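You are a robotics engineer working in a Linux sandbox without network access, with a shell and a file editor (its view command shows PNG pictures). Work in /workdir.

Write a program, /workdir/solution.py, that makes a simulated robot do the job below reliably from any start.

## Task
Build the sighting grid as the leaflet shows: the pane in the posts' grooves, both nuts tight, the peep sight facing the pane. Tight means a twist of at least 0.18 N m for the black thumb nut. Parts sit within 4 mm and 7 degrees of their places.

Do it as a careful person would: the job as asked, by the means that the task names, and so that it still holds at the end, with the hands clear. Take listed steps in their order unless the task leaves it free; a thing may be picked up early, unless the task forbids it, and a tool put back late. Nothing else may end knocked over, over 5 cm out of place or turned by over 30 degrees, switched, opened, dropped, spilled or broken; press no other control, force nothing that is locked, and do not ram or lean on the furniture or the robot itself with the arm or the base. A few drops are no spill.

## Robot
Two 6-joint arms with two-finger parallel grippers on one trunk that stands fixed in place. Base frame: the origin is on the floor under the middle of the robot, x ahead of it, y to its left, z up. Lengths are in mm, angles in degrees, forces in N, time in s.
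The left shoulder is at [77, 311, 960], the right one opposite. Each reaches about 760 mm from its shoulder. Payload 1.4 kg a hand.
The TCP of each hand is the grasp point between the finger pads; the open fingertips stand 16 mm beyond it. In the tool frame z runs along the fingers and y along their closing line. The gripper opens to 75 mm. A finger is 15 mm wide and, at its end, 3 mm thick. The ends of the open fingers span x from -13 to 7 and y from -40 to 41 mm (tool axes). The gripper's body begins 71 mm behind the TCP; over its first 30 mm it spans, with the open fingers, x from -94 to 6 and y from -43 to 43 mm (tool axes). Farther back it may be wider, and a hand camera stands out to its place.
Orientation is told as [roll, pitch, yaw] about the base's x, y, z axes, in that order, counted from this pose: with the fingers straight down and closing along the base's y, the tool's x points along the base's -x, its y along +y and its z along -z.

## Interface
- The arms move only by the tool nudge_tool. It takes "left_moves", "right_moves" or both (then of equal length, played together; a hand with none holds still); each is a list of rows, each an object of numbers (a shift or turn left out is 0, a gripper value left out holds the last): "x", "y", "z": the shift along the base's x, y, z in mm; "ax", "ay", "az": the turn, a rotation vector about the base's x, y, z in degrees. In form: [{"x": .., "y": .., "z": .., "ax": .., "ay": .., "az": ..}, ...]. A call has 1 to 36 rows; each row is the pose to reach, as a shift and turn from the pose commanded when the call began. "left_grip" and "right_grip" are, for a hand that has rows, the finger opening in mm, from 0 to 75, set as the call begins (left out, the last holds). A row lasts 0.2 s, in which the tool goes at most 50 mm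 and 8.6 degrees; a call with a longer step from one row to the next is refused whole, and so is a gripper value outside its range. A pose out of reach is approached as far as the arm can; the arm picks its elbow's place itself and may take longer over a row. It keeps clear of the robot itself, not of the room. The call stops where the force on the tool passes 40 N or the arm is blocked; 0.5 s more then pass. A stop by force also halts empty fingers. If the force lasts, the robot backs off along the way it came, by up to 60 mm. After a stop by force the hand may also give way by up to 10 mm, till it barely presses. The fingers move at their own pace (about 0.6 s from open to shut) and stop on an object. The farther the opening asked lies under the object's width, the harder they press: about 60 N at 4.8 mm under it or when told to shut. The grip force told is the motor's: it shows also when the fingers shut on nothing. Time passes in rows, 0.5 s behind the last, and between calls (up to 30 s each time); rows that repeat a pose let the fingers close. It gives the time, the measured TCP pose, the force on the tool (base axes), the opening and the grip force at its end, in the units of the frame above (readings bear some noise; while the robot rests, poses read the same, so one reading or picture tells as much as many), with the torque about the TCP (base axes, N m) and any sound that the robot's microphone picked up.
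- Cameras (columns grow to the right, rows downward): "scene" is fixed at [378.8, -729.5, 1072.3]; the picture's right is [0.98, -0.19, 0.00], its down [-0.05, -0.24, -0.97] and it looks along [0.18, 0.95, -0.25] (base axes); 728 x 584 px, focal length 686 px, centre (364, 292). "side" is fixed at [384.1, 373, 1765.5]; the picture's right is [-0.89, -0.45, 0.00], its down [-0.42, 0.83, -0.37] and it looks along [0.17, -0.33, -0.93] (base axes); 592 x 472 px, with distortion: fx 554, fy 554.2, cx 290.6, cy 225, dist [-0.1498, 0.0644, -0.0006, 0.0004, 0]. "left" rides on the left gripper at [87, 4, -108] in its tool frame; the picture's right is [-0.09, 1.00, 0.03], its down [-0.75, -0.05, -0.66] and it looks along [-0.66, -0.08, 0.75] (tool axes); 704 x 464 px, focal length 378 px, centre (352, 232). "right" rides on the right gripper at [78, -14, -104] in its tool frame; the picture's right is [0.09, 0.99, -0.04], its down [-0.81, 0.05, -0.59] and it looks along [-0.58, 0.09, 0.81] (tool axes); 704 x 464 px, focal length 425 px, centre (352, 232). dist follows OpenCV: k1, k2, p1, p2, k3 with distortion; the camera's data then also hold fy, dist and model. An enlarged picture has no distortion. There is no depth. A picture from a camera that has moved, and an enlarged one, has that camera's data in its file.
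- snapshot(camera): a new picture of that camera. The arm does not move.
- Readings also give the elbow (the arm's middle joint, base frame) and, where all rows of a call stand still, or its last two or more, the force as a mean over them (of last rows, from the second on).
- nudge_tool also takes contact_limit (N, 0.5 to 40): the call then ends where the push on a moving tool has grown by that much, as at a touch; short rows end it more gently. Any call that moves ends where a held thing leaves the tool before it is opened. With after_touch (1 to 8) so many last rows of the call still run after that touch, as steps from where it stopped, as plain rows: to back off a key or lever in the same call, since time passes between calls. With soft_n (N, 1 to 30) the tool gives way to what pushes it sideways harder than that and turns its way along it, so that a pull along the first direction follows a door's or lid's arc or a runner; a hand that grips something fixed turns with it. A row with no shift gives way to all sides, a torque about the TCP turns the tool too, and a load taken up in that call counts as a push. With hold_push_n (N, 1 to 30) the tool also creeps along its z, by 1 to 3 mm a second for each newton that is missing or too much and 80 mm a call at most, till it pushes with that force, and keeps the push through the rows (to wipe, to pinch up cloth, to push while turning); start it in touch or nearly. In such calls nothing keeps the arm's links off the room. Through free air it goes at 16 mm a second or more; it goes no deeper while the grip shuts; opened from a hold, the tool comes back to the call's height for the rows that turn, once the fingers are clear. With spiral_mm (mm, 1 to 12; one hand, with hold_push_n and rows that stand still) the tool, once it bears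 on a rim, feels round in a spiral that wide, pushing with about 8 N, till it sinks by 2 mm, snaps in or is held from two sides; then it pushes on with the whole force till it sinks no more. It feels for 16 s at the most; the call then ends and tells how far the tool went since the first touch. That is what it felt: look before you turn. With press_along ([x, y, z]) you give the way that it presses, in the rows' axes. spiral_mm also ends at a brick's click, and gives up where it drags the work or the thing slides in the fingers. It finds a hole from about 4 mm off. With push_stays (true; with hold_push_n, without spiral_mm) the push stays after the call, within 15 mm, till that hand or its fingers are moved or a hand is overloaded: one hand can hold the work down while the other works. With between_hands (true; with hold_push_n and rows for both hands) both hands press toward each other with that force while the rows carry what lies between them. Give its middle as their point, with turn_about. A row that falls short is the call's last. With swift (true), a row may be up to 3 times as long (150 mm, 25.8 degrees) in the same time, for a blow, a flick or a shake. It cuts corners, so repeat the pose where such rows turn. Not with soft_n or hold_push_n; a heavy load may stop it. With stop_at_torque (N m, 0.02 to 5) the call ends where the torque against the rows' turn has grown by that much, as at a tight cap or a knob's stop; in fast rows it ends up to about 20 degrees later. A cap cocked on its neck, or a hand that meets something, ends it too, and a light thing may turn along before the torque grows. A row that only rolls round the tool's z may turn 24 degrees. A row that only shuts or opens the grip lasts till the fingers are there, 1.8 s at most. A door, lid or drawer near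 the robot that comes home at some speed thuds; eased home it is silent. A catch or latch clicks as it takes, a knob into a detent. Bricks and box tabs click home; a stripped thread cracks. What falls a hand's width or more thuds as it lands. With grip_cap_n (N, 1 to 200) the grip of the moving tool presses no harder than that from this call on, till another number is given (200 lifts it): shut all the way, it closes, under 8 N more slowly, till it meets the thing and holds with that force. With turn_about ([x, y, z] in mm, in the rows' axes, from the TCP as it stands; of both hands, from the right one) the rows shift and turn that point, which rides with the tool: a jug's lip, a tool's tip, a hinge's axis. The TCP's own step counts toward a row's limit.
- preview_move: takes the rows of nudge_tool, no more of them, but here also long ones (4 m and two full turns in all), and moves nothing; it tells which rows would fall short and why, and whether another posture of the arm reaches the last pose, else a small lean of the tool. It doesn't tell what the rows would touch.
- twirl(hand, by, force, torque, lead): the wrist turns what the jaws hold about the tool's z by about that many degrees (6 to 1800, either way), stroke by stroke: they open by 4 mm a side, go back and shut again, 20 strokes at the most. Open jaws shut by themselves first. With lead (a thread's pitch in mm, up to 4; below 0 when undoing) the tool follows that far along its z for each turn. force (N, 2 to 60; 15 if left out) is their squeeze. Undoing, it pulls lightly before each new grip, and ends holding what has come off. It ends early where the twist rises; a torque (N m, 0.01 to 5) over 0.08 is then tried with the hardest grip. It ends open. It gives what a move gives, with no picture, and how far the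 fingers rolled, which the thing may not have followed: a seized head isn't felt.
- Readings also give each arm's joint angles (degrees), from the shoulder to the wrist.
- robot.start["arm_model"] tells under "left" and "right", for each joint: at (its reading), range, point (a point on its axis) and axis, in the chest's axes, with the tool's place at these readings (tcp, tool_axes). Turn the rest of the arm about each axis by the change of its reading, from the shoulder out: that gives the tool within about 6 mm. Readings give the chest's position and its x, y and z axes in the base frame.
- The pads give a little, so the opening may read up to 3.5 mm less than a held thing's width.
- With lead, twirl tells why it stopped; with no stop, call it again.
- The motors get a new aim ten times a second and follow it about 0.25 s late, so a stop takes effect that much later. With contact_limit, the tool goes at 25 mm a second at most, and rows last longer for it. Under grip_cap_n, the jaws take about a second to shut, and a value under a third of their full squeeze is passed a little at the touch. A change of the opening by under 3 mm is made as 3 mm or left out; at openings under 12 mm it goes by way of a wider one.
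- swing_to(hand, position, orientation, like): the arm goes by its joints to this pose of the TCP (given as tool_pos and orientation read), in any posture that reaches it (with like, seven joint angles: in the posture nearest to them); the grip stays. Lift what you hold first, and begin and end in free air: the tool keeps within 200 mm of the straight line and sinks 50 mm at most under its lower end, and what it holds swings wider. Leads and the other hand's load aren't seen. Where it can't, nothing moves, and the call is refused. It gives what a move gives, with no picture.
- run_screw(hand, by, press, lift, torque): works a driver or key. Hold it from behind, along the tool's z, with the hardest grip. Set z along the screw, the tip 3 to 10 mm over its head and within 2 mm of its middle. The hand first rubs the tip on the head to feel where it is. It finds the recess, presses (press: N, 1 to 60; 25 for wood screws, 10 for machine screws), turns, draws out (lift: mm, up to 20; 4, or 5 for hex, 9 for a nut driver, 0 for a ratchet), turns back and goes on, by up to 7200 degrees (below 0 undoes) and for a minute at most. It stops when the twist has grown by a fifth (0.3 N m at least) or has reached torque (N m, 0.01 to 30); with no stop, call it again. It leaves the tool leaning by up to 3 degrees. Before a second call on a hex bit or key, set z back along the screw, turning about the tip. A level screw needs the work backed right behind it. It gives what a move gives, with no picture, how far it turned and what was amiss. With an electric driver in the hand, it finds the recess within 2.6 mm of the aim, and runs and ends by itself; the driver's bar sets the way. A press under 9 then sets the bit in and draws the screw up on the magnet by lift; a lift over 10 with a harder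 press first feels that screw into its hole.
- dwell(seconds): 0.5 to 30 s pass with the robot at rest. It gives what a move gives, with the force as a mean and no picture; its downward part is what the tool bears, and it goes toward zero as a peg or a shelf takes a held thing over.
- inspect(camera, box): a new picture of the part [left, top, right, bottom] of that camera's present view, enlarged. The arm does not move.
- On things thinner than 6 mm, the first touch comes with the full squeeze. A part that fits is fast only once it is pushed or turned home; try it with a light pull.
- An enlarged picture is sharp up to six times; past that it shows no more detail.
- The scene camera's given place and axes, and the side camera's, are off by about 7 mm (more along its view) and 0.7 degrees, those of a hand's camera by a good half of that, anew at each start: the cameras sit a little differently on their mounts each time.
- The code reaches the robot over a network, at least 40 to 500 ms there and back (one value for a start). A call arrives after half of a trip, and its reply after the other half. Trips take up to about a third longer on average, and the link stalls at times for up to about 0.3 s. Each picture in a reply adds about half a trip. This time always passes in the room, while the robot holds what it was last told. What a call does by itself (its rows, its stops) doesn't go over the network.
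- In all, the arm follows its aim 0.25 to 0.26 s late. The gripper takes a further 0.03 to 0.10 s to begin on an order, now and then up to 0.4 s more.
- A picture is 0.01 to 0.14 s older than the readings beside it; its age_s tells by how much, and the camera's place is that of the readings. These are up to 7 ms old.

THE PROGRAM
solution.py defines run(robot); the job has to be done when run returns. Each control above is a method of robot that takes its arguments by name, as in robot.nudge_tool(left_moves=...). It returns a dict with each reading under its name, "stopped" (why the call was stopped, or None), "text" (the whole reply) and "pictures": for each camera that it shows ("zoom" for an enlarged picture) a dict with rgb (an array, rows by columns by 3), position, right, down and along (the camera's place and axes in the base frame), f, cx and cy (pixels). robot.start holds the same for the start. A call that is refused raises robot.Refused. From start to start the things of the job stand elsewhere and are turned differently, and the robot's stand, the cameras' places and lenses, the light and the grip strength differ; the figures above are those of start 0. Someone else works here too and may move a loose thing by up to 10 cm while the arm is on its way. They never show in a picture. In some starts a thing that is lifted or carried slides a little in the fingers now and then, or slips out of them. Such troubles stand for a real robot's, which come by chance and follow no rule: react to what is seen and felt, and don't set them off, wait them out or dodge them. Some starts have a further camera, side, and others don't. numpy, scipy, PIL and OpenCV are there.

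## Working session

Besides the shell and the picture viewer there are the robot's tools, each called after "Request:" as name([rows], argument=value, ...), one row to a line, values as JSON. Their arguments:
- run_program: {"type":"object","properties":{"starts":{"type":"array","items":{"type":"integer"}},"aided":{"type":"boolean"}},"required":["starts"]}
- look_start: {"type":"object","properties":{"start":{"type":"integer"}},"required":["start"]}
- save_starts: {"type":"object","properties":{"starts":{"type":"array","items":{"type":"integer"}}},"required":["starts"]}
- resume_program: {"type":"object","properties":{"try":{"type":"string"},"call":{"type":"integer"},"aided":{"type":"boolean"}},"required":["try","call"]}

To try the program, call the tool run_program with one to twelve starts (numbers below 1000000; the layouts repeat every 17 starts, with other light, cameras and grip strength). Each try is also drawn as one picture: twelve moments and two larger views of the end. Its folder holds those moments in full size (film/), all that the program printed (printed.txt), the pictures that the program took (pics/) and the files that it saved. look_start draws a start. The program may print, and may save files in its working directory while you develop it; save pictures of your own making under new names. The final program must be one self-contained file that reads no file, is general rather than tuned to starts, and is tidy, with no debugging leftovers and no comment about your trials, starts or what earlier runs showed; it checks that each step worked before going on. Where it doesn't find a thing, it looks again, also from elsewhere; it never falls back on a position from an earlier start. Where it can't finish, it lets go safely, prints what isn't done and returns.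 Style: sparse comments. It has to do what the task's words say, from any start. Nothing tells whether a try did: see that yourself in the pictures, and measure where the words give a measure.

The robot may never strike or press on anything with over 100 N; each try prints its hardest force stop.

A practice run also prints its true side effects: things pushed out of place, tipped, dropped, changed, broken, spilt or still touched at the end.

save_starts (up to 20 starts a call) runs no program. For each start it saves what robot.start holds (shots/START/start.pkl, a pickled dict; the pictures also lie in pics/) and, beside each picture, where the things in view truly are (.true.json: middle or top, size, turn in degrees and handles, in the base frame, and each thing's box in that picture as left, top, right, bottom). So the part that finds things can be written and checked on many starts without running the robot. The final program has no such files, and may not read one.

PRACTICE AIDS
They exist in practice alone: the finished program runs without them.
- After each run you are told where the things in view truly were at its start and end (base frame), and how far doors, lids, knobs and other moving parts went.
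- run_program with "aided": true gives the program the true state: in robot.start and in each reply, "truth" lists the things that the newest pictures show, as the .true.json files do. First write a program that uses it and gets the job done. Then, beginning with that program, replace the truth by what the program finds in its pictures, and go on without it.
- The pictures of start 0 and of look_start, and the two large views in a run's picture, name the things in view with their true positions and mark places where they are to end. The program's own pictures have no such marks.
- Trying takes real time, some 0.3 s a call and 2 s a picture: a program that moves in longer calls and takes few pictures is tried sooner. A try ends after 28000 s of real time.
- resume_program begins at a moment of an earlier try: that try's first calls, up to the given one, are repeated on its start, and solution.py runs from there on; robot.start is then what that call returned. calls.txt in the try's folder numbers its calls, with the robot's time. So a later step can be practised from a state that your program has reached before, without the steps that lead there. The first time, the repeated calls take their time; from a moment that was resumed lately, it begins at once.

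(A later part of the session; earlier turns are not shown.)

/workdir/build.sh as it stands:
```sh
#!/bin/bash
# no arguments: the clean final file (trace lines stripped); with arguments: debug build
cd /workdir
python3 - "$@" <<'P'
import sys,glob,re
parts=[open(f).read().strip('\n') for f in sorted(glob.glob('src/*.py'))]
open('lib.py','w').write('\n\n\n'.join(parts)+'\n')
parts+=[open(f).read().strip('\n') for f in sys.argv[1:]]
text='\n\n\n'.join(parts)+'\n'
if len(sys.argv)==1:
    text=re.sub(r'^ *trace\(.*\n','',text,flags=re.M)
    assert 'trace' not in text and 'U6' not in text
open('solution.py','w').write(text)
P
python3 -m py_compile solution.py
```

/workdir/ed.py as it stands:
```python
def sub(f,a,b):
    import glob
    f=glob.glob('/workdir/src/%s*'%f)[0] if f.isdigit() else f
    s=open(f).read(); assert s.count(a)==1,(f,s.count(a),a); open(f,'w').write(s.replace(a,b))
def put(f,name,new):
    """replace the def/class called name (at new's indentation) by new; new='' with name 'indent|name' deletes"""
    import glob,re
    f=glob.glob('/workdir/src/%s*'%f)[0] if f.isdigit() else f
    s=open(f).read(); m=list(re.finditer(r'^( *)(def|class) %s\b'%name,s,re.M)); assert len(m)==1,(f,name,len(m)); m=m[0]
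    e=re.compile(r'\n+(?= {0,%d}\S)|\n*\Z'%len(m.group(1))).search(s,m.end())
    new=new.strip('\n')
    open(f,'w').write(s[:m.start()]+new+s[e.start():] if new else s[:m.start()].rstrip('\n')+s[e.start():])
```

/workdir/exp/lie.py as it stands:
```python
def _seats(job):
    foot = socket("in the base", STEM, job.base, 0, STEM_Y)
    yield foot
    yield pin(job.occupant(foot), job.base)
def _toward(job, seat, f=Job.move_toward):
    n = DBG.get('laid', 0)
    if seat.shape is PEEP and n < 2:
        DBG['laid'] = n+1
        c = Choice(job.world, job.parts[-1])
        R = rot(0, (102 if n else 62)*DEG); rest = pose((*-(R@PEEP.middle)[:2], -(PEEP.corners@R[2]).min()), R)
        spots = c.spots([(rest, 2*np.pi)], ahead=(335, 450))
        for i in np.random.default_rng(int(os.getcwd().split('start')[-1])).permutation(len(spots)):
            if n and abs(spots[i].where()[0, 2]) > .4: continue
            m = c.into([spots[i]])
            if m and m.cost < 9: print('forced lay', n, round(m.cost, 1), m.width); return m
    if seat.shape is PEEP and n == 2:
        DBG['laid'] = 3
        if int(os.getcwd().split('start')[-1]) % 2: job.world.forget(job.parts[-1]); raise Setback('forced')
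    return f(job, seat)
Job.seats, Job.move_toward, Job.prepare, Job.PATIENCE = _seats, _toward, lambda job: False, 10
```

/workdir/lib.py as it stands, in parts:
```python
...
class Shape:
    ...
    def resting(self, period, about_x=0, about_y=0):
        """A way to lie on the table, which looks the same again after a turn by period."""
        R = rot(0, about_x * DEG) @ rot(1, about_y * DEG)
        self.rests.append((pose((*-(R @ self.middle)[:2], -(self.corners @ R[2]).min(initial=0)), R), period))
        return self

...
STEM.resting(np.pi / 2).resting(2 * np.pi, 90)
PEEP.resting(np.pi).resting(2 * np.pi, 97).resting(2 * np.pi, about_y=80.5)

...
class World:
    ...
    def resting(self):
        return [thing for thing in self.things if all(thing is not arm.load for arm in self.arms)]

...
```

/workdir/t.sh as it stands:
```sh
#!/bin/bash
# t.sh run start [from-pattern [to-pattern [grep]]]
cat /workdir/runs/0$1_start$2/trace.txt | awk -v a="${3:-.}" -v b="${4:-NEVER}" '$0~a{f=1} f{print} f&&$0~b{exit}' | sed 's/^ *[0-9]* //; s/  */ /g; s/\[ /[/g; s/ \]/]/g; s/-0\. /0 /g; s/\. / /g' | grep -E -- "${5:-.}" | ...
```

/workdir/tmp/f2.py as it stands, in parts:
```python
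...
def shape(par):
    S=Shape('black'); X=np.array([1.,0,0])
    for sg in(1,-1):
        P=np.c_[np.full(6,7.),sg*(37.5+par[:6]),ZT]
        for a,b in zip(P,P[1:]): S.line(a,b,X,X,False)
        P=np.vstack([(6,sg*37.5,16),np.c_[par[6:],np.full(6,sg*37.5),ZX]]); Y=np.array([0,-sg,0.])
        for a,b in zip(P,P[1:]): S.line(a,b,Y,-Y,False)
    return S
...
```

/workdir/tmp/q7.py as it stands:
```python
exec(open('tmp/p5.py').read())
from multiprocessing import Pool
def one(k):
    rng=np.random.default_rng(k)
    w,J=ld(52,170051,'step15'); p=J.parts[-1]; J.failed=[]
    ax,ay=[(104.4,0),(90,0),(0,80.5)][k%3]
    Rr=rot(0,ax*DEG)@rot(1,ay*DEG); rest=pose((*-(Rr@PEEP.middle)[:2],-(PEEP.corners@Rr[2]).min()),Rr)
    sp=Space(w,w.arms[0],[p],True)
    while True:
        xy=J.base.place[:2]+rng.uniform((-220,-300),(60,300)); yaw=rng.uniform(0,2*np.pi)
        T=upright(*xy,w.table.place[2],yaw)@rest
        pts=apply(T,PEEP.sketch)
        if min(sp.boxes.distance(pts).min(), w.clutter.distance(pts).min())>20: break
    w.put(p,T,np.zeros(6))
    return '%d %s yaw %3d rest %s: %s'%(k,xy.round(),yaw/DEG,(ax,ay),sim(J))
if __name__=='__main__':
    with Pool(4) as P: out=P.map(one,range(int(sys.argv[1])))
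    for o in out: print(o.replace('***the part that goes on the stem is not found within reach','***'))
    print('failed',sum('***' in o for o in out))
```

```bash
cd /workdir && cat src/65_search.py src/60_world.py
```

```text
AREA = np.array([[150, -620], [870, 620]])


def ground(area, step, z):
    return np.mgrid[area[0][0]:area[1][0]:step, area[0][1]:area[1][1]:step, z:z + 0.5][..., 0].transpose(1, 2, 0)


class View:
    """The colours of a picture, judged against the green of the table, to be looked up for points in the room."""

    STEP = 3

    def __init__(self, world, picture, colours):
        self.picture, self.eye = picture, world.eye(picture)
        with world.recalled(picture):
            solids, round_ones = world.blockers(picture.camera)
        solids += [(thing.shape, thing.T, 1.0) for thing in world.things]
        self.open = 1 - cv2.dilate(self.cover(solids, round_ones), np.ones((5, 5)))
        r, g, b = cv2.split(np.log(cv2.GaussianBlur(np.float32(picture.rgb), (0, 0), 1) + 6))
        tones = np.dstack([r - g, g - b, g, self.open])
        table = self.sample(tones, ground([[280, -620], [620, 620]], 8, world.table.place[2]))
        table = table[table[..., 3] > 0] if table[..., 3].sum() > 100 else tones.reshape(-1, 4)
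        tones -= np.median(table[table[:, 0] <= np.percentile(table[:, 0], 45)], 0)
        green = self.amount(tones, "green") * (picture.rgb.min(2) <= 225)
        self.green, self.maps = np.uint8(green > 0.5), {}
        glare = np.clip((np.float32(picture.rgb[..., 0]) - 205) / 40, 0, 1)
        for colour in ("green", *colours):
            amount = green if colour == "green" else (1 - green) * (0.35 + 0.65 * self.amount(tones, colour, glare))
            self.maps[colour] = np.dstack([np.uint8(amount * self.open * 10 + 0.5), self.open * 10])

    @staticmethod
    def amount(tones, colour, glare=0):
        red, yellow, light, _ = cv2.split(tones)
        margins = {"green": (0.11 + 0.45 * np.maximum(yellow, 0) - red, 0.32 - yellow, (light + 1.5) / 4),
                   "white": (0.08 - yellow, (light + 0.6) / 4),
                   "black": (-0.04 - yellow, (-0.1 - light) / 4),
                   "wood": (yellow + 0.3 * red + 0.18 * glare - 0.1, (light + 1.3) / 4),
                   "brass": (yellow - 0.2, yellow - 0.8 * red)}
        return np.clip(0.5 + np.minimum.reduce(margins[colour]) / 0.08, 0, 1)

    def cover(self, solids, round_ones):
        far = apply(self.eye, 3000 * self.picture.rays(self.STEP))
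        covered = batchwise(lambda points: hidden(self.eye[:3, 3], points, solids, round_ones), far)
        width, height = self.picture.size
        return np.uint8(covered).repeat(self.STEP, 0).repeat(self.STEP, 1)[:height, :width]

    def sample(self, image, points):
        """The image at the points, and 0 for those out of view."""
        local = apply(np.float32(inv(self.eye)), np.float32(points).reshape(-1, 3))
        scale = np.float32(self.picture.f) / np.maximum(local[:, 2], 1e-3)
        u, v = (np.clip(local[:, k] * scale + np.float32(self.picture.centre[k] + 0.5), 0, image.shape[1 - k] - 1).astype(int)
                for k in (0, 1))
        image[[0, -1]] = image[:, [0, -1]] = 0
        return image[v, u].reshape(points.shape[:-1] + image.shape[2:])

    def shows(self, colour, points):
        """For each point, how much it shows a colour and whether it is seen at all, both from 0 to 10."""
        return self.sample(self.maps[colour], points)


def share(views, colour, points):
    """For each set of points, the share of those seen that have a colour."""
    total = sum(view.shows(colour, points) for view in views).mean(-2)
    return total[..., 0] / (total[..., 1] + 1.2 * np.sqrt(len(views)))


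def suits(views, shape, T):
    """How well the colours in and round a part suit poses that differ only by a shift."""
    low, high = (extreme(shape.corners @ T[0, :3, :3].T, axis=0) for extreme in (np.min, np.max))
    score = share(views, shape.colour, apply(T, shape.core))
    good = score > 0.38
    level = np.sort(np.argsort(np.abs(T[0, 2, :3]))[:2])
    corners = square(*np.ptp(shape.corners, axis=0)[level] + 8 + 0.7 * min(high[2] - low[2], 30)) @ np.eye(3)[level]
    around = apply(T[good], shape.middle + np.linspace(corners, np.roll(corners, 1, 0), 7)[1:].reshape(-1, 3))
    for part, berth in shape.berths:
        score[good] += share(views, part.colour, apply(T[good] @ berth, part.core)) / len(shape.berths)
    score[good] *= 0.15 + np.maximum(share(views, "green", around), 0.8 - share(views, shape.colour, around))
    return score * good


def guesses(views, shape, floor, taken=None):
    """Places on the table whose colours suit a part, best first, each with its score and its likeliest poses."""
    step = np.clip(np.sort(np.ptp(shape.corners, axis=0))[1] / 5, 4, 14)
    spots = ground(AREA, step, floor).reshape(-1, 3)
    if taken:
        spots[taken.distance(spots + 18 * UP) == 0, 2] += BASE_TOP
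        spots = spots[taken.distance(spots + 10 * UP) > 5]
    likely = share(views, shape.colour, spots[:, None] + np.outer((8, 18), UP))
    spots = spots[np.argsort(-likely)[:np.clip((likely > 0.33).sum(), 1, 6000)]]
    places, turns = [], [upright(0, 0, 0, np.arange(0, period or 0.1, min(1.3 * step / shape.radius, np.pi / 8))) @ rest
                         for rest, period in shape.rests]
    scores = [np.stack([suits(views, shape, pose(spots) @ turn) for turn in each], 1) for each in turns]
    best = np.hstack(scores).max(1)
    while best.max() > 0.2 and len(places) < 10:
        near = np.flatnonzero(norm(spots - spots[best.argmax()]) < max(25, 0.5 * shape.radius))
        counts = [2] * 3 if shape.radius > 50 else [8, 4, 4]
        places.append((best.max(), [upright(*spots[near[score[near, k].argmax()]], reverse) @ each[k]
                                    for score, each, count, (_, period) in zip(scores, turns, counts, shape.rests)
                                    for k in np.argsort(-score[near].max(0))[:count]
                                    for reverse in ((0, np.pi) if period > np.pi else (0,))]))
        best[near] = 0
    return places


class Finder:
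    """Finds things in a set of wide pictures. With leniency they may lie askew."""

    def __init__(self, world, pictures, leniency):
        self.world, self.pictures, self.leniency, self.sound = world, pictures, leniency, world.belief.state()

    def views(self, *shapes):
        return [View(self.world, picture, [shape.colour for shape in shapes]) for picture in self.pictures]

    def register(self):
        """Fits the cameras' poses to all things that are known."""
        world = self.world
        for picture in sorted(self.pictures, key=lambda p: -sum(map(len, world.outlines([p], world.resting)))):
            with world.recalled(picture):
                world.fit([picture], *world.resting, least=0.3)
        # One belief that suits all pictures at once serves the search, but strains what is learnt of the arms.
        self.sound = world.belief.state()
        world.fit(self.pictures, *world.resting)

    def confirms(self, thing):
        """Whether a thing is in a hand, or is seen where it is believed to be."""
        world = self.world
        if thing not in world.resting:
            return thing in world.things
        score = world.agreement(self.pictures, thing)
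        trace("confirm", thing.name, round(score, 2))
        return score > (0.48 if thing.shape in HANDLING and not thing.seat else 0.27)

    def start_afresh(self, state):
        """Counts the pictures just once, from the belief before them and the things' present places."""
        world = self.world
        places = [(thing, thing.parent, thing.local) for thing in world.resting]
        world.belief.restore(state)
        for thing, parent, local in places:
            on_table, seated = spread((1.5, 1.5, 0.25), (0, 0, 60 / thing.shape.radius)), spread((0.7, 0.7, 0.4), (1, 1, 2))
            world.put(thing, parent.T @ local, on_table if parent is world.table else seated, parent)
        self.register()

    def first(self, thing):
        """Finds a large thing picture by picture, while the cameras' poses are still rough."""
        world, start = self.world, self.world.belief.state()
        seen = [(score, poses[0], view) for view in self.views(thing.shape)
                for score, poses in guesses([view], thing.shape, world.table.place[2])[:2]]
        seen.sort(key=lambda guess: -guess[0])

        def near(T):
            return [i for i, (_, B, _) in enumerate(seen)
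                    if norm(B[:3, 3] - T[:3, 3]) < 110 and abs(wrap(yaw_of(B) - yaw_of(T), np.pi)) < 0.3]

        while seen:
            group = max((near(T) for _, T, _ in seen), key=lambda group: sum(seen[i][0] ** 3 for i in group))
            world.put(thing, seen[group[0]][1], spread((100, 100, 0), (0, 0, 30)))
            for _, T, view in (seen[i] for i in group[:8]):
                before = world.belief.state()
                with world.recalled(view.picture) as camera:
                    T = camera.T @ inv(view.eye) @ T
                    thing.confine(camera, T @ upright(0, 0, 0, np.pi * (T[:3, 0] @ thing.T[:3, 0] < 0)), spread(15, (20, 20, 8)))
                    if world.fit([view.picture], thing) < 0.4:
                        world.belief.restore(before)
            if world.turn_right(self.pictures, thing, 2) > 1:
                self.register()
                return True
            world.belief.restore(start)
            seen = [guess for i, guess in enumerate(seen) if i not in group]
        return False

    def places(self, shape):
        """Where on the table a thing of some shape may be."""
        taken = Boxes([(thing.T, *box) for thing in self.world.things for box in thing.shape.boxes])
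        return guesses(self.views(shape, *{part for part, _ in shape.berths}), shape, self.world.table.place[2], taken)

    def find(self, thing):
        """Looks for a thing that lies about. It takes more to believe that it is on its side."""
        world, shape = self.world, thing.shape
        tries = [(0.8, thing.T)] + [(colours, T) for colours, poses in self.places(shape) for T in poses]
        odds = [0.3 * min(colours - 0.8, 0.1) - 0.06 * (tilt_of(T) > 0.5) for colours, T in tries]
        deviation = spread((5, 5, 0), (0, 0, min(400 / shape.radius, 12))) + self.leniency * spread((0, 0, 2), (3, 3, 0))
        if world.choose(self.pictures, thing, [T for _, T in tries], deviation, 0.36, 0.53, odds=odds) and abs(thing.T[2, 2]) < 0.5:
            end_for_end = pose(np.sum(shape.boxes[0], 0) * UP, rot(0, np.pi))
            world.choose(self.pictures, thing, [thing.T, thing.T @ end_for_end], deviation / 2, 0.25)
        return thing in world.things

    def among(self, thing, seats):
        """Looks for a part in the seats where it may stand."""
        deviation = spread(1, (2, 2, 8 if thing.shape is POST else 2))
        for seat in seats:
            poses = [seat.where()] + [thing.T] * (seat is thing.seat)
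            if self.world.choose(self.pictures, thing, poses, deviation, 0.3, 1, seat.holder):
                thing.seat = seat
                return True
        return False


class Clutter:
    """What else stands on the table: columns that rise as long as no view shows the table through them."""

    CELL = 8.0

    def __init__(self, world, views):
        self.floor = world.table.place[2]
        cells = np.float32(ground(AREA, self.CELL, self.floor)[:, :, None] + np.outer(np.arange(44) * self.CELL, UP))
        green, other = np.zeros((2,) + cells.shape[:3], np.uint8)
        for view in views:
            seen = view.sample(np.dstack([cv2.erode(view.green, np.ones((5, 5))), (1 - view.green) * view.open]), cells)
            green += seen[..., 0]
            other += seen[..., 1]
        on_table = np.maximum.accumulate(ndimage.maximum_filter1d(green[..., 0] > other[..., 0], 15, 1))
        on_table = ndimage.minimum_filter1d(on_table, 3, 0)
        self.room = ndimage.distance_transform_edt(np.pad(on_table & (green[..., 0] >= other[..., 0]), 1))[1:-1, 1:-1] * self.CELL
        solid = np.minimum.accumulate((other > 8 * green)[..., 1:], 2) & on_table[..., None]
        solid &= solid[..., 2:3] & (cells[..., :1, 0] > TRUNK.corners[:, 0].max() + self.CELL)
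        # Wide things that show no top are the leaflets, which lean back.
        leaning = ndimage.binary_opening(solid[..., 24], np.ones((7, 1)))
        leaning = ndimage.binary_dilation(leaning, np.ones((3, 1)), 6, solid[..., 0])
        solid &= np.arange(solid.shape[2]) < np.where(leaning, 1.75 * np.cumsum(leaning, 0) - 1.5, np.inf)[..., None]
        self.gap = np.float32(ndimage.distance_transform_edt(~np.dstack([solid[..., :1], solid])) - 0.3) * self.CELL

    def room_at(self, points):
        """How far it is from points on the table to its edge or to anything that isn't its green top."""
        return ndimage.map_coordinates(self.room, (points[:, :2] - AREA[0]).T / self.CELL, order=1)

    def distance(self, points):
        index = (points.reshape(-1, 3) - (*AREA[0], self.floor)).T / self.CELL
        return ndimage.map_coordinates(self.gap, index, order=1, cval=100).reshape(points.shape[:-1])
class World:
    """What the robot knows of its cameras, its arms and the things on the table."""

    def __init__(self, robot):
        self.robot, self.rng, self.belief = robot, np.random.default_rng(0), Belief()
        self.table = Frame(self.belief, None, pose((0, 0, 740)), spread((10, 10, 15), (0, 0, 1)))
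        self.arms = [Arm(robot, side, self.belief) for side in ("left", "right")]
        self.views = {name: Picture(name, robot.start["pictures"][name])
                      for name in ("scene", "side") if name in robot.start["pictures"]}
        self.fixed = list(self.views)
        self.cameras = {name: Frame(self.belief, None, view.told, spread((4.2, 4.2, 8.5), 0.48))
                        for name, view in self.views.items()}
        for arm, other in itertools.permutations(self.arms):
            self.views[arm.side], self.cameras[arm.side], arm.other = arm.view, arm.camera, other
        self.things = []
        self.clutter = None

    def put(self, thing, T, deviation, parent=None):
        """Takes a thing to be near a pose."""
        thing.assume(parent or self.table, T, deviation, pose(at(T, thing.shape.middle * (1, 1, 0))))
        if thing not in self.things:
            self.things.append(thing)

    def forget(self, *things):
        self.things = [thing for thing in self.things if thing not in things]

    @property
    def resting(self):
        return [thing for thing in self.things if all(thing is not arm.load for arm in self.arms)]

    @property
    def stances(self):
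        return [arm.stance for arm in self.arms]

    @contextlib.contextmanager
    def recalled(self, picture):
        """The frame of a picture's camera, with the arms as they stood for it."""
        now = self.stances
        for arm, stance in zip(self.arms, picture.stances):
            arm.stance = stance
        try:
            yield self.cameras[picture.camera]
        finally:
            for arm, stance in zip(self.arms, now):
                arm.stance = stance

    def eye(self, picture):
        with self.recalled(picture) as camera:
            return camera.T

    def snapshot(self, camera):
        return Picture(camera, self.robot.snapshot(camera=camera)["pictures"][camera], self.stances)

    def zoom(self, camera, point, width):
        """An enlarged picture of about width mm round a point, or None where that is out of view."""
        view, local = self.views[camera], at(inv(self.cameras[camera].T), point)
        if local[2] < 30 or not view.holds(view.project(local), -0.2 * width * view.f / local[2]):
            return None
        size = view.size * max(width * view.f / local[2] / view.size[1], 1 / 6)
        if size[0] > 0.85 * view.size[0]:
            return self.snapshot(camera)
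        corner = np.clip(view.through_lens(local) - size / 2, 0, view.size - size)
        box = [int(v) for v in (*corner, *(corner + size))]
        return Picture(camera, self.robot.inspect(camera=camera, box=box)["pictures"]["zoom"], self.stances)

    def locate(self, arm):
        """Takes a picture with a hand's camera and finds the hand's pose from the things in it."""
        picture, before = self.snapshot(arm.side), self.belief.state()
        if self.fit([picture], *self.resting) < 0.5:
            self.belief.restore(before)
            arm.joints.loosen(0.5 * DEG)
            self.fit([picture], *self.resting, least=0.35)
        return picture

    def blockers(self, camera):
        """The solids and the balls of the robot that may hide something from a camera."""
        solids, round_ones = [(TRUNK, np.eye(4), -4.0)], []
        for arm in self.arms:
            T = arm.T
            solids += [(PALM, T, 2.0)] + [(f.shape, T @ f.local, 0.8) for f in arm.fingers.values()]
            centres, radii = arm.body(arm.q, arm.opening)
            round_ones.append(np.c_[centres, radii][radii > (30 if arm.side == camera else 8)])
        return solids, np.vstack(round_ones)

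    def outlines(self, pictures, things):
        found = []
        for picture in pictures:
            with self.recalled(picture) as camera:
                solids, round_ones = self.blockers(picture.camera)
                solids += [(thing.shape, thing.T, -0.15) for thing in self.things]
                for thing in things:
                    in_front = (solids, round_ones) if thing in self.things else ([], round_ones[:0])
                    outline = Outline(picture, camera.T, thing.shape, thing.T, *in_front)
                    outline.thing, outline.slopes = thing, thing.slopes_from(camera)
                    found.append(outline)
        return [outline for outline in found if len(outline) >= 10]

    def fit(self, pictures, *things, least=0.25):
        """Lays things on their edges in pictures and learns from that. Tells how well they fit, or 0."""
        for arm in self.arms:
            arm.joints.wander()
        outlines = self.outlines(pictures, things)
        if not outlines:
            return 0.0
        before, root = self.belief.state(), self.belief.root()
        total = root @ best_shift(outlines, [o.flow @ (o.slopes @ root) for o in outlines], self.rng)
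        self.belief.correct(total)
        outlines = self.outlines(pictures, things)
        for o in outlines:
            o.search(7)
        for width in (3.0, 2.0, 1.5, 1.2, 1.0, 1.0):
            information, pull, fits = np.zeros_like(root), np.zeros(len(root)), []
            eyes = {picture: self.eye(picture) for picture in pictures}
            for o in outlines:
                o.place(eyes[o.picture], o.thing.T)
                H, g, quality = o.evidence(width)
                if quality > least or width > 1.2:
                    information, pull = information + o.slopes.T @ H @ o.slopes, pull + o.slopes.T @ g
                    fits.append(quality)
            P = self.belief.given(information)
            step = P @ (pull + information @ total) - total
            self.belief.correct(step)
            total += step
        if not fits:
            self.belief.restore(before)
            return 0.0
        self.belief.P = P
        return max(fits)

    def agreement(self, pictures, thing):
        """The share of a thing's edges that the pictures show where they are believed to be."""
        outlines = self.outlines(pictures, [thing])
        for o in outlines:
            o.search(5)
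        return sum(len(o) * o.evidence(1.2)[2] for o in outlines) / (sum(len(o) for o in outlines) + 15)

    def darkness(self, pictures, shape, T):
        """How clearly the pictures show the marks of a part with this pose."""
        total = 0.0
        for picture in pictures:
            M = inv(self.eye(picture)) @ T
            for point, normal, aside in shape.marks:
                points = apply(M, point + np.outer((-1, 1, -0.15, 0, 0.15), aside))
                pixels = picture.project(points).round().astype(int)
                if unit(points[3]) @ M[:3, :3] @ normal < -0.2 and picture.holds(pixels).all():
                    light = np.log(picture.smooth[pixels[:, 1], pixels[:, 0]].mean(1) + 10)
                    total += np.clip(light[:2].min() - light[2:].min() - 0.06, -0.06, 0.4)
        return total

    def turn_right(self, pictures, thing, ways):
        """Of so many turns that give the same outline, takes the one that its marks show."""
        turns = upright(0, 0, 0, np.arange(ways) * 2 * np.pi / ways)
        scores = [self.darkness(pictures, thing.shape, thing.T @ turn) for turn in turns]
        trace("marks", thing.name, np.array(scores))
        thing.relabel(turns[np.argmax(scores)])
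        return max(scores)

    def choose(self, pictures, thing, poses, deviation, least, enough=1, parent=None, odds=itertools.repeat(0)):
        """Tries a thing at each pose and leaves it at the best, or forgets it if none agrees well enough."""
        before, best = self.belief.state(), (least, None)
        for T, bonus in zip(poses, odds):
            self.put(thing, T, deviation, parent)
            self.fit(pictures, thing)
            score = self.agreement(pictures, thing) + bonus
            trace("guess", thing.name, thing.middle.round(), int(tilt_of(thing.T) / DEG), int(yaw_of(thing.T) / DEG), round(score, 2))
            if score > best[0]:
                best = score, self.belief.state()
            self.belief.restore(before)
            if score > enough:
                break
        if best[1]:
            self.belief.restore(best[1])
        else:
            self.forget(thing)
        return thing in self.things
```

```bash
cd /workdir; python3 - <<'E'
from ed import *
sub('25','PEEP.resting(np.pi).resting(2 * np.pi, 97).resting(2 * np.pi, about_y=80.5)','PEEP.resting(np.pi).resting(2 * np.pi, 90).resting(2 * np.pi, 104.5).resting(2 * np.pi, about_y=80.5)')
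sub('65','counts = [2] * 3 if shape.radius > 50 else [8, 4, 4]','counts = [2] if shape.radius > 50 else [8, 4, 4, 4]')
E
./build.sh exp/dbg.py exp/lie.py; OMP_NUM_THREADS=1 python3 tmp/q7.py 24 | grep -E "104|failed"; rm -rf runs/053_*/dump runs/054_*/dump; df -h . | tail -1
```

```text
0 [265. 210.] yaw 328 rest (104.4, 0): peep> 6.7l15 peep 2.2l55
3 [ 284. -136.] yaw 288 rest (104.4, 0): peep> 7.0l15 peep 2.2l55
6 [365. 314.] yaw 227 rest (104.4, 0): peep 4.2l68
9 [501. 273.] yaw   9 rest (104.4, 0): peep> 6.8l15 peep 2.2l55
12 [330. 290.] yaw  68 rest (104.4, 0): peep 4.0l75
15 [454. 211.] yaw 123 rest (104.4, 0): peep> 6.8l15 peep 2.2l55
18 [372. 152.] yaw 101 rest (104.4, 0): peep 6.1l75L
21 [285. 100.] yaw 353 rest (104.4, 0): peep 3.8l68
failed 0
/dev/vda        252G   31G   51G  38% /
```

Request:
run_program(starts=[2,11,14,7], aided=true)

```text
start 2: the program ran to its end; ended at 612 s after 297 calls; force stops 0; side effects: none; picture: runs/055_start2/film.png
truly, at the start (base frame, mm): grid frame base middle [411.0, 34.0, 753.0], turned -90.0 degrees; grooved post middle [462.0, -119.0, 825.0], turned -168.0 degrees; grooved post middle [405.0, -144.0, 825.0], turned -66.0 degrees; grid pane middle [473.0, 188.0, 800.0], turned 169.0 degrees; top rail middle [239.0, 134.0, 750.0], turned -82.0 degrees; sight stem middle [457.0, 285.0, 769.0], turned 122.0 degrees; peep sight middle [227.0, 264.0, 764.0], turned -80.0 degrees; black thumb nut middle [242.0, -100.0, 750.0], turned 42.0 degrees; black thumb nut middle [229.0, -42.0, 750.0], turned -146.0 degrees; pane holder middle [473.0, 186.0, 754.0], turned 79.0 degrees; post holder middle [405.0, -144.0, 753.0], turned 114.0 degrees; thick thumb middle [375.0, 384.0, 770.0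], turned -134.0 degrees; wooden palm middle [420.0, 417.0, 790.0], turned -69.0 degrees; brass column middle [423.0, -297.0, 819.0], turned -39.0 degrees; column holder middle [423.0, -297.0, 756.0], turned -39.0 degrees; prism arm middle [261.0, -343.0, 757.0], turned -78.0 degrees
truly, at the end (base frame, mm): grid frame base middle [411.0, 34.0, 753.0], turned -90.0 degrees; grooved post middle [462.0, -119.0, 825.0], turned -168.0 degrees; grooved post middle [405.0, -144.0, 825.0], turned -66.0 degrees; grid pane middle [473.0, 188.0, 800.0], turned 169.0 degrees; top rail middle [239.0, 134.0, 750.0], turned -82.0 degrees; sight stem middle [359.0, 34.0, 775.0], turned 0.0 degrees; peep sight middle [358.0, 34.0, 812.0], turned 90.0 degrees; black thumb nut middle [242.0, -100.0, 750.0], turned 42.0 degrees; black thumb nut middle [229.0, -42.0, 750.0], turned -146.0 degrees; thick thumb middle [375.0, 384.0, 770.0], turned -134.0 degrees; wooden palm middle [420.0, 417.0, 790.0], turned -69.0 degrees; prism arm middle [261.0, -343.0, 757.0], turned -78.0 degrees; lucida board middle [341.0, -533.0, 770.0], turned -68.0 degrees; brass column middle [423.0, -297.0, 819.0], turned -39.0 degrees; wrist stand middle [386.0, 599.0, 773.0], turned -97.0 degrees; column holder middle [423.0, -297.0, 756.0], turned -39.0 degrees
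forced lay 0 3.7 28.0
Setback: the peep sight isn't seen on the table.
forced lay 1 3.2 18.0
Setback: the right arm was stopped in row 7 (right hand): the held thing left the tool; the commanded pose is now the measured one.
The sighting grid is built and both nuts are tight. rss 333

start 11: the program ran to its end; ended at 1164 s after 461 calls; force stops 0; side effects: none; picture: runs/055_start11/film.png
truly, at the start (base frame, mm): grid frame base middle [493.0, -19.0, 754.0], turned -77.0 degrees; grooved post middle [474.0, 144.0, 826.0], turned -86.0 degrees; grooved post middle [533.0, 161.0, 826.0], turned 106.0 degrees; grid pane middle [606.0, -209.0, 801.0], turned -22.0 degrees; top rail middle [337.0, 241.0, 751.0], turned 105.0 degrees; sight stem middle [523.0, 263.0, 770.0], turned -81.0 degrees; peep sight middle [435.0, -187.0, 765.0], turned 134.0 degrees; black thumb nut middle [654.0, 1.0, 751.0], turned -119.0 degrees; black thumb nut middle [494.0, -241.0, 751.0], turned 45.0 degrees; brass column middle [557.0, -300.0, 820.0], turned -110.0 degrees; column holder middle [557.0, -300.0, 757.0], turned -110.0 degrees; thick thumb middle [440.0, 331.0, 771.0], turned -45.0 degrees; wooden palm middle [489.0, 399.0, 791.0], turned -88.0 degrees; prism arm middle [397.0, -429.0, 758.0], turned -106.0 degrees; long finger joint middle [416.0, 643.0, 779.0], turned -79.0 degrees; pane holder middle [607.0, -207.0, 755.0], turned -112.0 degrees
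truly, at the end (base frame, mm): grid frame base middle [493.0, -19.0, 754.0], turned -77.0 degrees; grooved post middle [474.0, 144.0, 826.0], turned -86.0 degrees; grooved post middle [533.0, 161.0, 826.0], turned 106.0 degrees; grid pane middle [606.0, -209.0, 801.0], turned -22.0 degrees; top rail middle [337.0, 241.0, 751.0], turned 105.0 degrees; sight stem middle [442.0, -30.0, 776.0], turned -77.0 degrees; peep sight middle [442.0, -30.0, 813.0], turned -76.0 degrees; black thumb nut middle [654.0, 1.0, 751.0], turned -119.0 degrees; black thumb nut middle [494.0, -241.0, 751.0], turned 45.0 degrees; prism arm middle [397.0, -429.0, 758.0], turned -106.0 degrees; thick thumb middle [440.0, 331.0, 771.0], turned -45.0 degrees; wooden palm middle [489.0, 399.0, 791.0], turned -88.0 degrees; brass column middle [557.0, -300.0, 820.0], turned -110.0 degrees; lucida board middle [539.0, -540.0, 771.0], turned -78.0 degrees; wrist stand middle [527.0, 556.0, 774.0], turned -139.0 degrees; peg board middle [437.0, 677.0, 753.0], turned -79.0 degrees
forced lay 0 1.4 28.0
Setback: the peep sight isn't seen on the table.
forced lay 1 2.4 18.0
Setback: forced.
Setback: the fingers missed the peep sight.
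Setback: the right arm was stopped in row 5 (right hand): the held thing left the tool; the commanded pose is now the measured one.
Setback: the peep sight is not where it was.
Setback: the fingers missed the peep sight.
The sighting grid is built and both nuts are tight. rss 336

start 14: the program ran to its end; ended at 453 s after 254 calls; force stops 0; side effects: none; picture: runs/055_start14/film.png
truly, at the start (base frame, mm): grid frame base middle [455.0, -41.0, 755.0], turned -84.0 degrees; grooved post middle [350.0, 101.0, 827.0], turned 101.0 degrees; grooved post middle [412.0, 104.0, 827.0], turned 82.0 degrees; grid pane middle [446.0, -245.0, 802.0], turned 9.0 degrees; top rail middle [296.0, -78.0, 752.0], turned -81.0 degrees; sight stem middle [461.0, 185.0, 771.0], turned -16.0 degrees; peep sight middle [465.0, 231.0, 766.0], turned 114.0 degrees; black thumb nut middle [282.0, 99.0, 752.0], turned 172.0 degrees; black thumb nut middle [276.0, -204.0, 752.0], turned -13.0 degrees; wrist stand middle [377.0, 534.0, 775.0], turned -125.0 degrees; pane holder middle [445.0, -244.0, 756.0], turned -81.0 degrees; wooden palm middle [437.0, 343.0, 792.0], turned -95.0 degrees; thick thumb middle [355.0, 274.0, 772.0], turned -110.0 degrees; long finger joint middle [408.0, 646.0, 780.0], turned -98.0 degrees; brass column middle [432.0, -375.0, 821.0], turned -115.0 degrees; column holder middle [432.0, -375.0, 758.0], turned -115.0 degrees
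truly, at the end (base frame, mm): grid frame base middle [455.0, -41.0, 755.0], turned -84.0 degrees; grooved post middle [350.0, 101.0, 827.0], turned 101.0 degrees; grooved post middle [412.0, 104.0, 827.0], turned 82.0 degrees; grid pane middle [446.0, -245.0, 802.0], turned 9.0 degrees; top rail middle [296.0, -78.0, 752.0], turned -81.0 degrees; sight stem middle [403.0, -46.0, 777.0], turned 6.0 degrees; peep sight middle [403.0, -46.0, 814.0], turned 96.0 degrees; black thumb nut middle [282.0, 99.0, 752.0], turned 172.0 degrees; black thumb nut middle [276.0, -204.0, 752.0], turned -13.0 degrees; brass column middle [432.0, -375.0, 821.0], turned -115.0 degrees; prism arm middle [312.0, -448.0, 759.0], turned -48.0 degrees; wrist stand middle [377.0, 534.0, 775.0], turned -125.0 degrees; column holder middle [432.0, -375.0, 758.0], turned -115.0 degrees; wooden palm middle [437.0, 343.0, 792.0], turned -95.0 degrees; thick thumb middle [355.0, 274.0, 772.0], turned -110.0 degrees; lucida board middle [426.0, -615.0, 772.0], turned -61.0 degrees
forced lay 0 1.7 28.0
Setback: the peep sight isn't seen on the table.
forced lay 1 2.1 18.0
The sighting grid is built and both nuts are tight. rss 345

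start 7: the program ran to its end; ended at 818 s after 473 calls; force stops 0; side effects: none; picture: runs/055_start7/film.png
truly, at the start (base frame, mm): grid frame base middle [396.0, 36.0, 751.0], turned -88.0 degrees; grooved post middle [296.0, 198.0, 823.0], turned 118.0 degrees; grooved post middle [351.0, 227.0, 823.0], turned 128.0 degrees; grid pane middle [369.0, -145.0, 798.0], turned 18.0 degrees; top rail middle [227.0, -53.0, 748.0], turned -92.0 degrees; sight stem middle [502.0, -51.0, 767.0], turned -175.0 degrees; peep sight middle [237.0, 108.0, 762.0], turned -130.0 degrees; black thumb nut middle [281.0, -18.0, 748.0], turned -54.0 degrees; black thumb nut middle [509.0, -119.0, 748.0], turned 70.0 degrees; prism arm middle [240.0, -384.0, 755.0], turned -23.0 degrees; brass column middle [429.0, -377.0, 817.0], turned -101.0 degrees; column holder middle [429.0, -377.0, 754.0], turned -101.0 degrees; lucida board middle [412.0, -565.0, 768.0], turned -85.0 degrees; post holder middle [351.0, 227.0, 751.0], turned -62.0 degrees; thick thumb middle [332.0, 343.0, 768.0], turned -38.0 degrees; wooden palm middle [464.0, 356.0, 788.0], turned -59.0 degrees
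truly, at the end (base frame, mm): grid frame base middle [396.0, 36.0, 751.0], turned -88.0 degrees; grooved post middle [296.0, 198.0, 823.0], turned 118.0 degrees; grooved post middle [351.0, 227.0, 823.0], turned 128.0 degrees; grid pane middle [371.0, -146.0, 798.0], turned 19.0 degrees; top rail middle [227.0, -53.0, 748.0], turned -91.0 degrees; sight stem middle [344.0, 34.0, 773.0], turned -178.0 degrees; peep sight middle [345.0, 34.0, 810.0], turned 92.0 degrees; black thumb nut middle [281.0, -18.0, 748.0], turned -54.0 degrees; black thumb nut middle [509.0, -119.0, 748.0], turned 70.0 degrees; brass column middle [429.0, -377.0, 817.0], turned -101.0 degrees; prism arm middle [240.0, -384.0, 755.0], turned -23.0 degrees; thick thumb middle [332.0, 343.0, 768.0], turned -38.0 degrees; wrist stand middle [357.0, 575.0, 771.0], turned -117.0 degrees; column holder middle [429.0, -377.0, 754.0], turned -101.0 degrees; lucida board middle [412.0, -565.0, 768.0], turned -85.0 degrees; wooden palm middle [464.0, 356.0, 788.0], turned -59.0 degrees
forced lay 0 1.9 28.0
Setback: the peep sight isn't seen on the table.
forced lay 1 2.7 18.0
Setback: the peep sight isn't seen on the table.
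Setback: forced.
Setback: the peep sight is not where it was.
The sighting grid is built and both nuts are tight. rss 345
```

```bash
cd /workdir && for s in 11 7 2; do echo "## $s"; ./t.sh 55 $s "===== peep" NEVER "===|in hand|SETB|opening|at grasp|RESULT|SURVEY" | cut -c1-90 | tail -n +7; grep peep runs/055_start$s/truth.txt | awk '{print $1,$(NF-4),$(NF-3),$(NF-2),$(NF-1),$NF}' | sed 's/\.0//g' | head -14 | tr '\n' ';'; echo; done
```

```text
## 11
===== peep sight on the table right 2.4 tilt 27 clock 278.2
at grasp [-0.38 0.2 0.85 0.3 -0.05 0.]
opening 17.7 22.1
in hand [-0.05 0.08 0.13 -0.25 0.45 0.31] 17.7
RESULT peep sight [-2.57 2.01 -0.25 0 0 1.42] [2.01 2.01]
SETBACK forced
SURVEY [] base 3/0 0 3 2 1 2 3 4 2 3 1 4
===== peep sight on the stem right 5.5 tilt 67 clock 415.4
at grasp [-0.03 0.01 4.94 0.01 0.01 0.57]
opening 0.0 12.1
SETBACK the fingers missed the peep sight
SURVEY [] base 3/0 0 3 2 1 2 3 4 2 3 1 5
===== peep sight on the table right 7.5 tilt 29 clock 540.7
at grasp [-1.4 -0.68 0 0.1 -0.05 -0.2]
opening 17.7 21.2
in hand [-1.67 0.13 -0.61 0.32 0.77 0.29] 17.7
SETBACK the right arm was stopped in row 5 (right hand): the held thing left the tool; the
SURVEY [] base 3/0 0 3 1 1 2 3 4 2 3 1 6
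===== peep sight on the table right 9.2 tilt 22 clock 664.2
SETBACK the peep sight is not where it was
SURVEY [] base 3/0 0 3 2 1 2 3 4 2 3 1 4
===== peep sight on the stem right 7.0 tilt 75 clock 771.2
at grasp [-1.5 -0.43 4.16 0.15 -0.31 0.27]
opening 0.0 41.3
SETBACK the fingers missed the peep sight
SURVEY [] base 3/0 0 3 2 1 2 3 4 2 3 1 4
===== peep sight on the table right 8.6 tilt 45 clock 899.4
at grasp [0.11 -0.5 -0.14 -0.06 -0.01 0.11]
opening 17.7 22.3
in hand [0.05 0.22 -0.74 -0.14 0.82 -0.21] 17.7
RESULT peep sight [0.83 1.23 1.54 0 0 -0.07] [1.15 1.15]
===== peep sight on the stem left 2.6 tilt 60 clock 970.8
at grasp [-1.3 -1.53 3.94 0.2 -0.27 0.42]
opening 26.9 21.6
in hand [-2.02 -0.1 4.83 -0.77 -2.49 1.07] 26.9
RESULT peep sight [1.37 -0.6 -0.38 -0.81 0.49 -0.35] [-0.1 -0.32]
SURVEY [] base 4/0 0 3 2 1 2 3 3 2 3 2 3
2 [435, -187, 765] 134 0;127 [433, -188, 778] 134 1;130 [354, -354, 775] -151 62;133 [354, -350, 752] -151 90;492 [352, -350, 767] -151 90;493 [450, -338, 768] -179 102;496 [448, -338, 751] -179 105;535 [461, -344, 751] 164 105;590 [459, -343, 765] 163 105;591 [463, -380, 752] -10 90;633 [456, -293, 751] -22 105;693 [464, -303, 751] -27 105;753 [461, -302, 765] -27 105;754 [330, 74, 767] 0 90;
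## 7
===== peep sight on the table left 2.7 tilt 42 clock 214.8
at grasp [-0.54 0.54 1.01 -0.11 -0.04 0.21]
opening 17.6 25.0
in hand [-1.14 0.01 0.58 0.53 -0.91 0.32] 17.6
SETBACK the peep sight isn't seen on the table
SURVEY [] base 3/0 0 1 1 1 1 1 1 1 1 1 0
SETBACK forced
SURVEY [] base 3/0 0 1 1 1 1 1 1 1 1 1 0
===== peep sight on the table left 12.3 tilt 0 clock 420.8
SETBACK the peep sight is not where it was
SURVEY [] base 3/0 0 1 1 1 1 1 1 1 1 1 1
===== peep sight on the table right 11.7 tilt 45 clock 521.2
at grasp [-1.86 -1.32 -0.2 -0.3 -0.07 -0.31]
opening 17.6 24.8
in hand [-2.43 -0.04 -0.69 0.3 -0.1 -0.] 17.6
RESULT peep sight [-1.54 -5.33 -0.02 0 0 -0.31] [-5.16 -5.16]
===== peep sight on the table right 6.1 tilt 59 clock 591.0
at grasp [-3.3 -4.02 2.19 0.74 -0.68 0.27]
opening 26.8 24.0
in hand [-2.66 -0.28 3.81 1.59 -4.25 -4.66] 26.8
RESULT peep sight [-0.94 4.15 0.02 0 0 -2.2] [0 0.]
===== peep sight on the stem right 0.9 tilt 29 clock 637.7
at grasp [-0.52 -0.23 1.19 -0.05 -0.11 0.37]
opening 17.8 24.7
in hand [-0.87 0.23 1.63 -0.15 0.45 -0.14] 17.8
RESULT peep sight [1.36 -0.45 -0.47 -0.37 0.72 -0.03] [-0.19 -0.11]
SURVEY [] base 2/0 0 1 1 1 1 1 1 1 1 2 1
2 [237, 108, 762] -130 0;259 [237, 108, 777] -130 0;262 [496, 201, 773] -30 61;264 [498, 195, 749] -29 90;313 [496, 196, 764] -30 90;314 [515, 207, 759] -179 106;316 [516, 203, 749] -179 90;713 [441, 192, 749] -168 90;765 [440, 192, 767] -169 90;766 [255, -192, 765] -180 91;771 [254, -196, 749] 180 90;776 [251, -196, 764] -172 90;782 [325, -322, 777] 29 5;785 [327, -321, 762] 28 0;
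## 2
===== peep sight on the table right 3.2 tilt 41 clock 244.1
at grasp [0.84 -0.29 -0.26 -0.05 0.02 -0.27]
opening 17.3 20.7
in hand [5.27 -0.07 2.48 -0.05 0.34 -0.8] 17.3
RESULT peep sight [-1.35 0.81 -0.39 0 0 -1.25] [-1.36 -1.36]
===== peep sight on the table right 7.9 tilt 29 clock 307.0
at grasp [-0.39 -0.32 0.14 -0.18 -0.02 -0.15]
opening 17.6 22.1
in hand [-1.56 0.08 0.38 -0.89 -2.29 0.08] 17.6
SETBACK the right arm was stopped in row 7 (right hand): the held thing left the tool; the
SURVEY [] base 2/0 0 0 1 1 1 0 1 0 0 0 1
===== peep sight on the table right 13.2 tilt 14 clock 392.7
at grasp [0.34 0.4 -0.22 -0.07 0.14 0.17]
opening 17.6 22.2
in hand [0.88 0.08 3.11 -0.6 0.54 0.06] 17.6
RESULT peep sight [-3.13 -0.42 -0.11 0 0 -0.52] [1.19 1.19]
===== peep sight on the stem right 3.5 tilt 54 clock 462.6
at grasp [-1.14 1.46 4.16 -0.17 -0.62 0.69]
opening 27.0 22.0
in hand [-1.45 0.16 4.92 -0.39 -1.97 1.85] 27.0
RESULT peep sight [0.37 0.97 -0.34 -0.06 0.79 -0.45] [-0.19 -0.22]
SURVEY [] base 2/0 0 0 1 1 1 0 1 0 0 1 1
2 [227, 264, 764] -80 0;125 [227, 264, 776] -80 1;126 [319, 220, 775] -60 62;128 [314, 216, 751] -60 90;176 [311, 211, 757] -59 89;177 [494, -187, 764] 0 106;179 [495, -185, 750] 0 105;185 [493, -184, 763] 0 105;186 [518, -139, 751] -52 90;233 [517, -139, 768] -49 90;234 [326, -321, 769] -150 90;237 [326, -321, 751] -150 90;242 [325, -322, 766] -152 90;244 [354, 35, 838] 91 2;
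```

```bash
cd /workdir && ./t.sh 55 11 "clock 415.4" "opening" | cut -c1-150; ./t.sh 55 11 "clock 970.8" "opening" | cut -c1-150;  sed -n 110,240p src/50_arm.py
```

```text
STEP 5 clock 415.4
===== peep sight on the stem right 5.5 tilt 67 clock 415.4
 fit 532 all right lder 0.67 pane 0.85 ight 0.58
 fit 533 inger ri:90/0.71 ri:85/0.45 [0.1 0.1 0.2 0 0 0.]
 fit 534 sight ri:62/0.60 [0 -0.1 0 0 0 -0.1]
 fit 535 sight ri:75/0.64 [0 -0.1 -0.1 0 0 -0.1]
at grasp [-0.03 0.01 4.94 0.01 0.01 0.57]
opening 0.0 12.1
STEP 10 clock 970.8
===== peep sight on the stem left 2.6 tilt 60 clock 970.8
 fit 759 all left base 0.53 lder 0.38 post 0.45 rail 0.68 ight 0.53
 fit 760 inger le:96/0.48 le:96/0.63 [0 -0.3 0.8 0 0 -0.]
 fit 761 sight le:64/0.51 [0 0 0 0 0 -0.]
 fit 762 sight le:83/0.39 [0 0 0 0 0 0.]
at grasp [-1.3 -1.53 3.94 0.2 -0.27 0.42]
opening 26.9 21.6
        path = np.vstack([np.linspace(a, b, n + 1)[1:] for a, b, n in zip(path, path[1:], counts)])
        for first in range(0, len(path), 36):
            part, origin = path[first:first + 36], self.chain.forward(self.command)
            rows = [dict(zip(("x", "y", "z", "ax", "ay", "az"), (step_between(origin, T) / spread(1, 1)).tolist()))
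                    for T in self.chain.forward(part)]
            try:
                reply = self.robot.nudge_tool(**{self.side + "_moves": rows}, **options)
            except self.robot.Refused as refusal:
                raise Setback(f"a move of the {self.side} arm was refused ({refusal})") from refusal
            self.command = part[-1]
            self.read(reply)
            if reply["stopped"] or "out of reach" in reply["text"]:
                trace("ANCHOR", reply["stopped"], [line for line in reply["text"].split("\n") if "reach" in line])
                self.command, self.adrift = self.told_angles(reply), True
            if self.adrift:
                self.anchor()
            if reply["stopped"]:
                # A stop sets the idle arm's command to its measured pose, too.
                self.other.command = self.other.told_angles(reply)
                self.lost = self.lost or "left the tool" in reply["stopped"]
                raise Stopped(f"the {self.side} arm was {reply['stopped']}")

    def anchor(self):
        """Commands the present pose outright, so that the command is known again."""
        here = self.reply
        with contextlib.suppress(self.robot.Refused):
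            reply = self.robot.swing_to(hand=self.side, position=here[self.side + "_tool_pos"],
                                        orientation=here[self.side + "_orientation"], like=here[self.side + "_joint angles"])
            self.command, self.adrift = self.told_angles(here), False
            self.read(reply)

    def band(self, q):
        """The middle and half the width of the band of commands that leave the joints at rest at q."""
        weight = self.joints.weight(q)
        middle = self.joints.to_reading(q) - DEG * weight * [0, 0.032, 0.02, 0.11, 0, 0]
        return middle, DEG * ([0.56, 0.25, 0.55, 0.82, 0.72, 0.7] + np.abs(weight) * [0, 0.135, 0.075, 0, 0, 0]) + self.drag

    def glide(self, path, speed=28.0, turn=6.5, wait=0, settle=2, press=(0, 0, 0), relax=True, **options):
        """Follows a path at speed mm and turn degrees a row, leading each joint by what it would trail."""
        path = np.vstack([self.q, path])
        path = np.vstack([np.linspace(a, b, 2 + int(norm(b - a) / 0.1))[:-1] for a, b in zip(path, path[1:])] + [path[-1]])
        way = np.r_[0, np.cumsum(self.rows_needed(path, speed, min(turn, speed / 2.5)) + 1e-9)]
        count = int(way[-1] + 2.5)
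        pace = np.minimum(np.minimum(2 * np.arange(count) + 2, count - np.arange(count)), 4)
        marks = np.r_[0, np.cumsum(pace)] * way[-1] / pace.sum()
        path = np.stack([np.interp(marks, way, column) for column in path.T], 1)
        commands, lead = [self.command + self.pressing(self.q, press)] * wait, np.zeros(6)
        for q, step in zip(path[1:], np.diff(path, axis=0)):
            middle, half = self.band(q)
            lead = np.clip(lead + step / (0.1 * DEG), -1, 1)
            steady = middle + lead * half + self.pressing(q, press)
            commands.append(steady + step * [0.1, 0.1, 0.1, 0.5, 0.5, 0.5])
        self.play(commands + [steady] * settle + [middle + self.PRELOAD] * relax, **options)
        self.bias *= 0.3

    def relax(self):
        self.play([self.band(self.q)[0] + self.PRELOAD])

    def twist(self, point):
        """The torque that the motors tell about the upright through a point, in N m."""
        torque, force = (np.array(self.reply[self.side + reading]) for reading in ("_ft_torque", "_ft_force"))
        return (torque + np.cross(self.T[:3, 3] - point, force) / 1000)[2]

    def line(self, A, B):
        """Joint angles along the straight way between two tool poses."""
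        step = step_between(A, B)
        count = 2 + int(norm(step / spread(8, 4)))
        return self.inverse(np.array([moved(A, step * s) for s in np.linspace(0, 1, count)]))

    def slide(self, T, speed=12.0, **options):
        path, room = self.line(self.T, T)
        if room[-1] < -8 * DEG:
            raise Setback(f"the {self.side} arm doesn't reach far enough")
        self.glide(path[1:], speed, **options)

    def pulse(self, step, free=True):
        """Knocks the joints on by a small step, and learns from how far they went if nothing touches."""
        before, way = self.q, np.sign(step)
        middle, half = self.band(before)
        peak = middle + self.bias + way * half + step / self.PULSE_GAIN
        rest = middle + self.PRELOAD + 0.6 * step
        self.play([np.where(way, self.command + (peak - self.command) / 0.6, rest), rest])
        gone = (self.q - before) * way
        miss = np.abs(way) * ((np.abs(step) - gone) / self.PULSE_GAIN + 0.08 * DEG * (gone < 0.05 * DEG))
        miss = np.clip(miss, -0.5 * DEG, (0.4 if free else 0.15) * DEG)
        self.bias = 0.88 * self.bias + 0.35 * way * miss
        self.drag = np.clip(self.drag + 0.1 * free * miss, -0.3 * DEG, 0.6 * DEG)

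    def error(self, goal, tip):
        """The step that the tool lacks to a goal, about a point of the tool."""
        return step_between(self.T @ pose(tip), goal @ pose(tip))

    def best_step(self, goal, tip, weights):
        """The step, of as few joints as will do, that is likely to leave the least error."""
        error = weights @ self.error(goal, tip)
        J = weights @ self.joints.jacobian(at(self.T, tip))
        effect = (J ** 2).sum(0)
        used = J * self.SUBSETS[:, None]
        steps = np.linalg.solve(np.swapaxes(used, 1, 2) @ used + np.diag(0.001 * effect), (error @ used)[..., None])[..., 0]
        scatter = (0.03 * steps) ** 2 + self.SUBSETS * (DEG * np.array([0.03, 0.04, 0.05, 0.02, 0.02, 0.02])) ** 2
        return steps[np.argmin(((steps @ J.T - error) ** 2).sum(1) + scatter @ effect)]

    def inch(self, goal, tip, weights, pulses=12):
        """Pulses until the weighted error at the tip is under 1."""
        glides = 0
        for _ in range(pulses):
            if norm(weights @ self.error(goal, tip)) < 1:
                return
            step = self.best_step(goal, tip, weights)
            if np.abs(step).max() < 0.8 * DEG:
                self.pulse(0.85 * step)
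            elif (glides := glides + 1) == 3:
                self.anchor()
            else:
                self.glide([self.q + step], 12)

    def gripping(self, opening, force=200):
        """The options that set the fingers as a move begins."""
        self.grip = float(opening)
        return {"grip_cap_n": force, self.side + "_grip": self.grip}

    def jaws(self, opening, force=200):
        self.play([self.command] * 2, **self.gripping(opening, force))

    def pressing(self, q, force):
        """What to add to the commands for the fingertips to press with a force in N."""
        tips = self.chain.forward(q)[:3, 2] * 8
        return force @ (lever(tips) @ self.chain.jacobian(q))[:3] / 1000 / self.STIFFNESS
```

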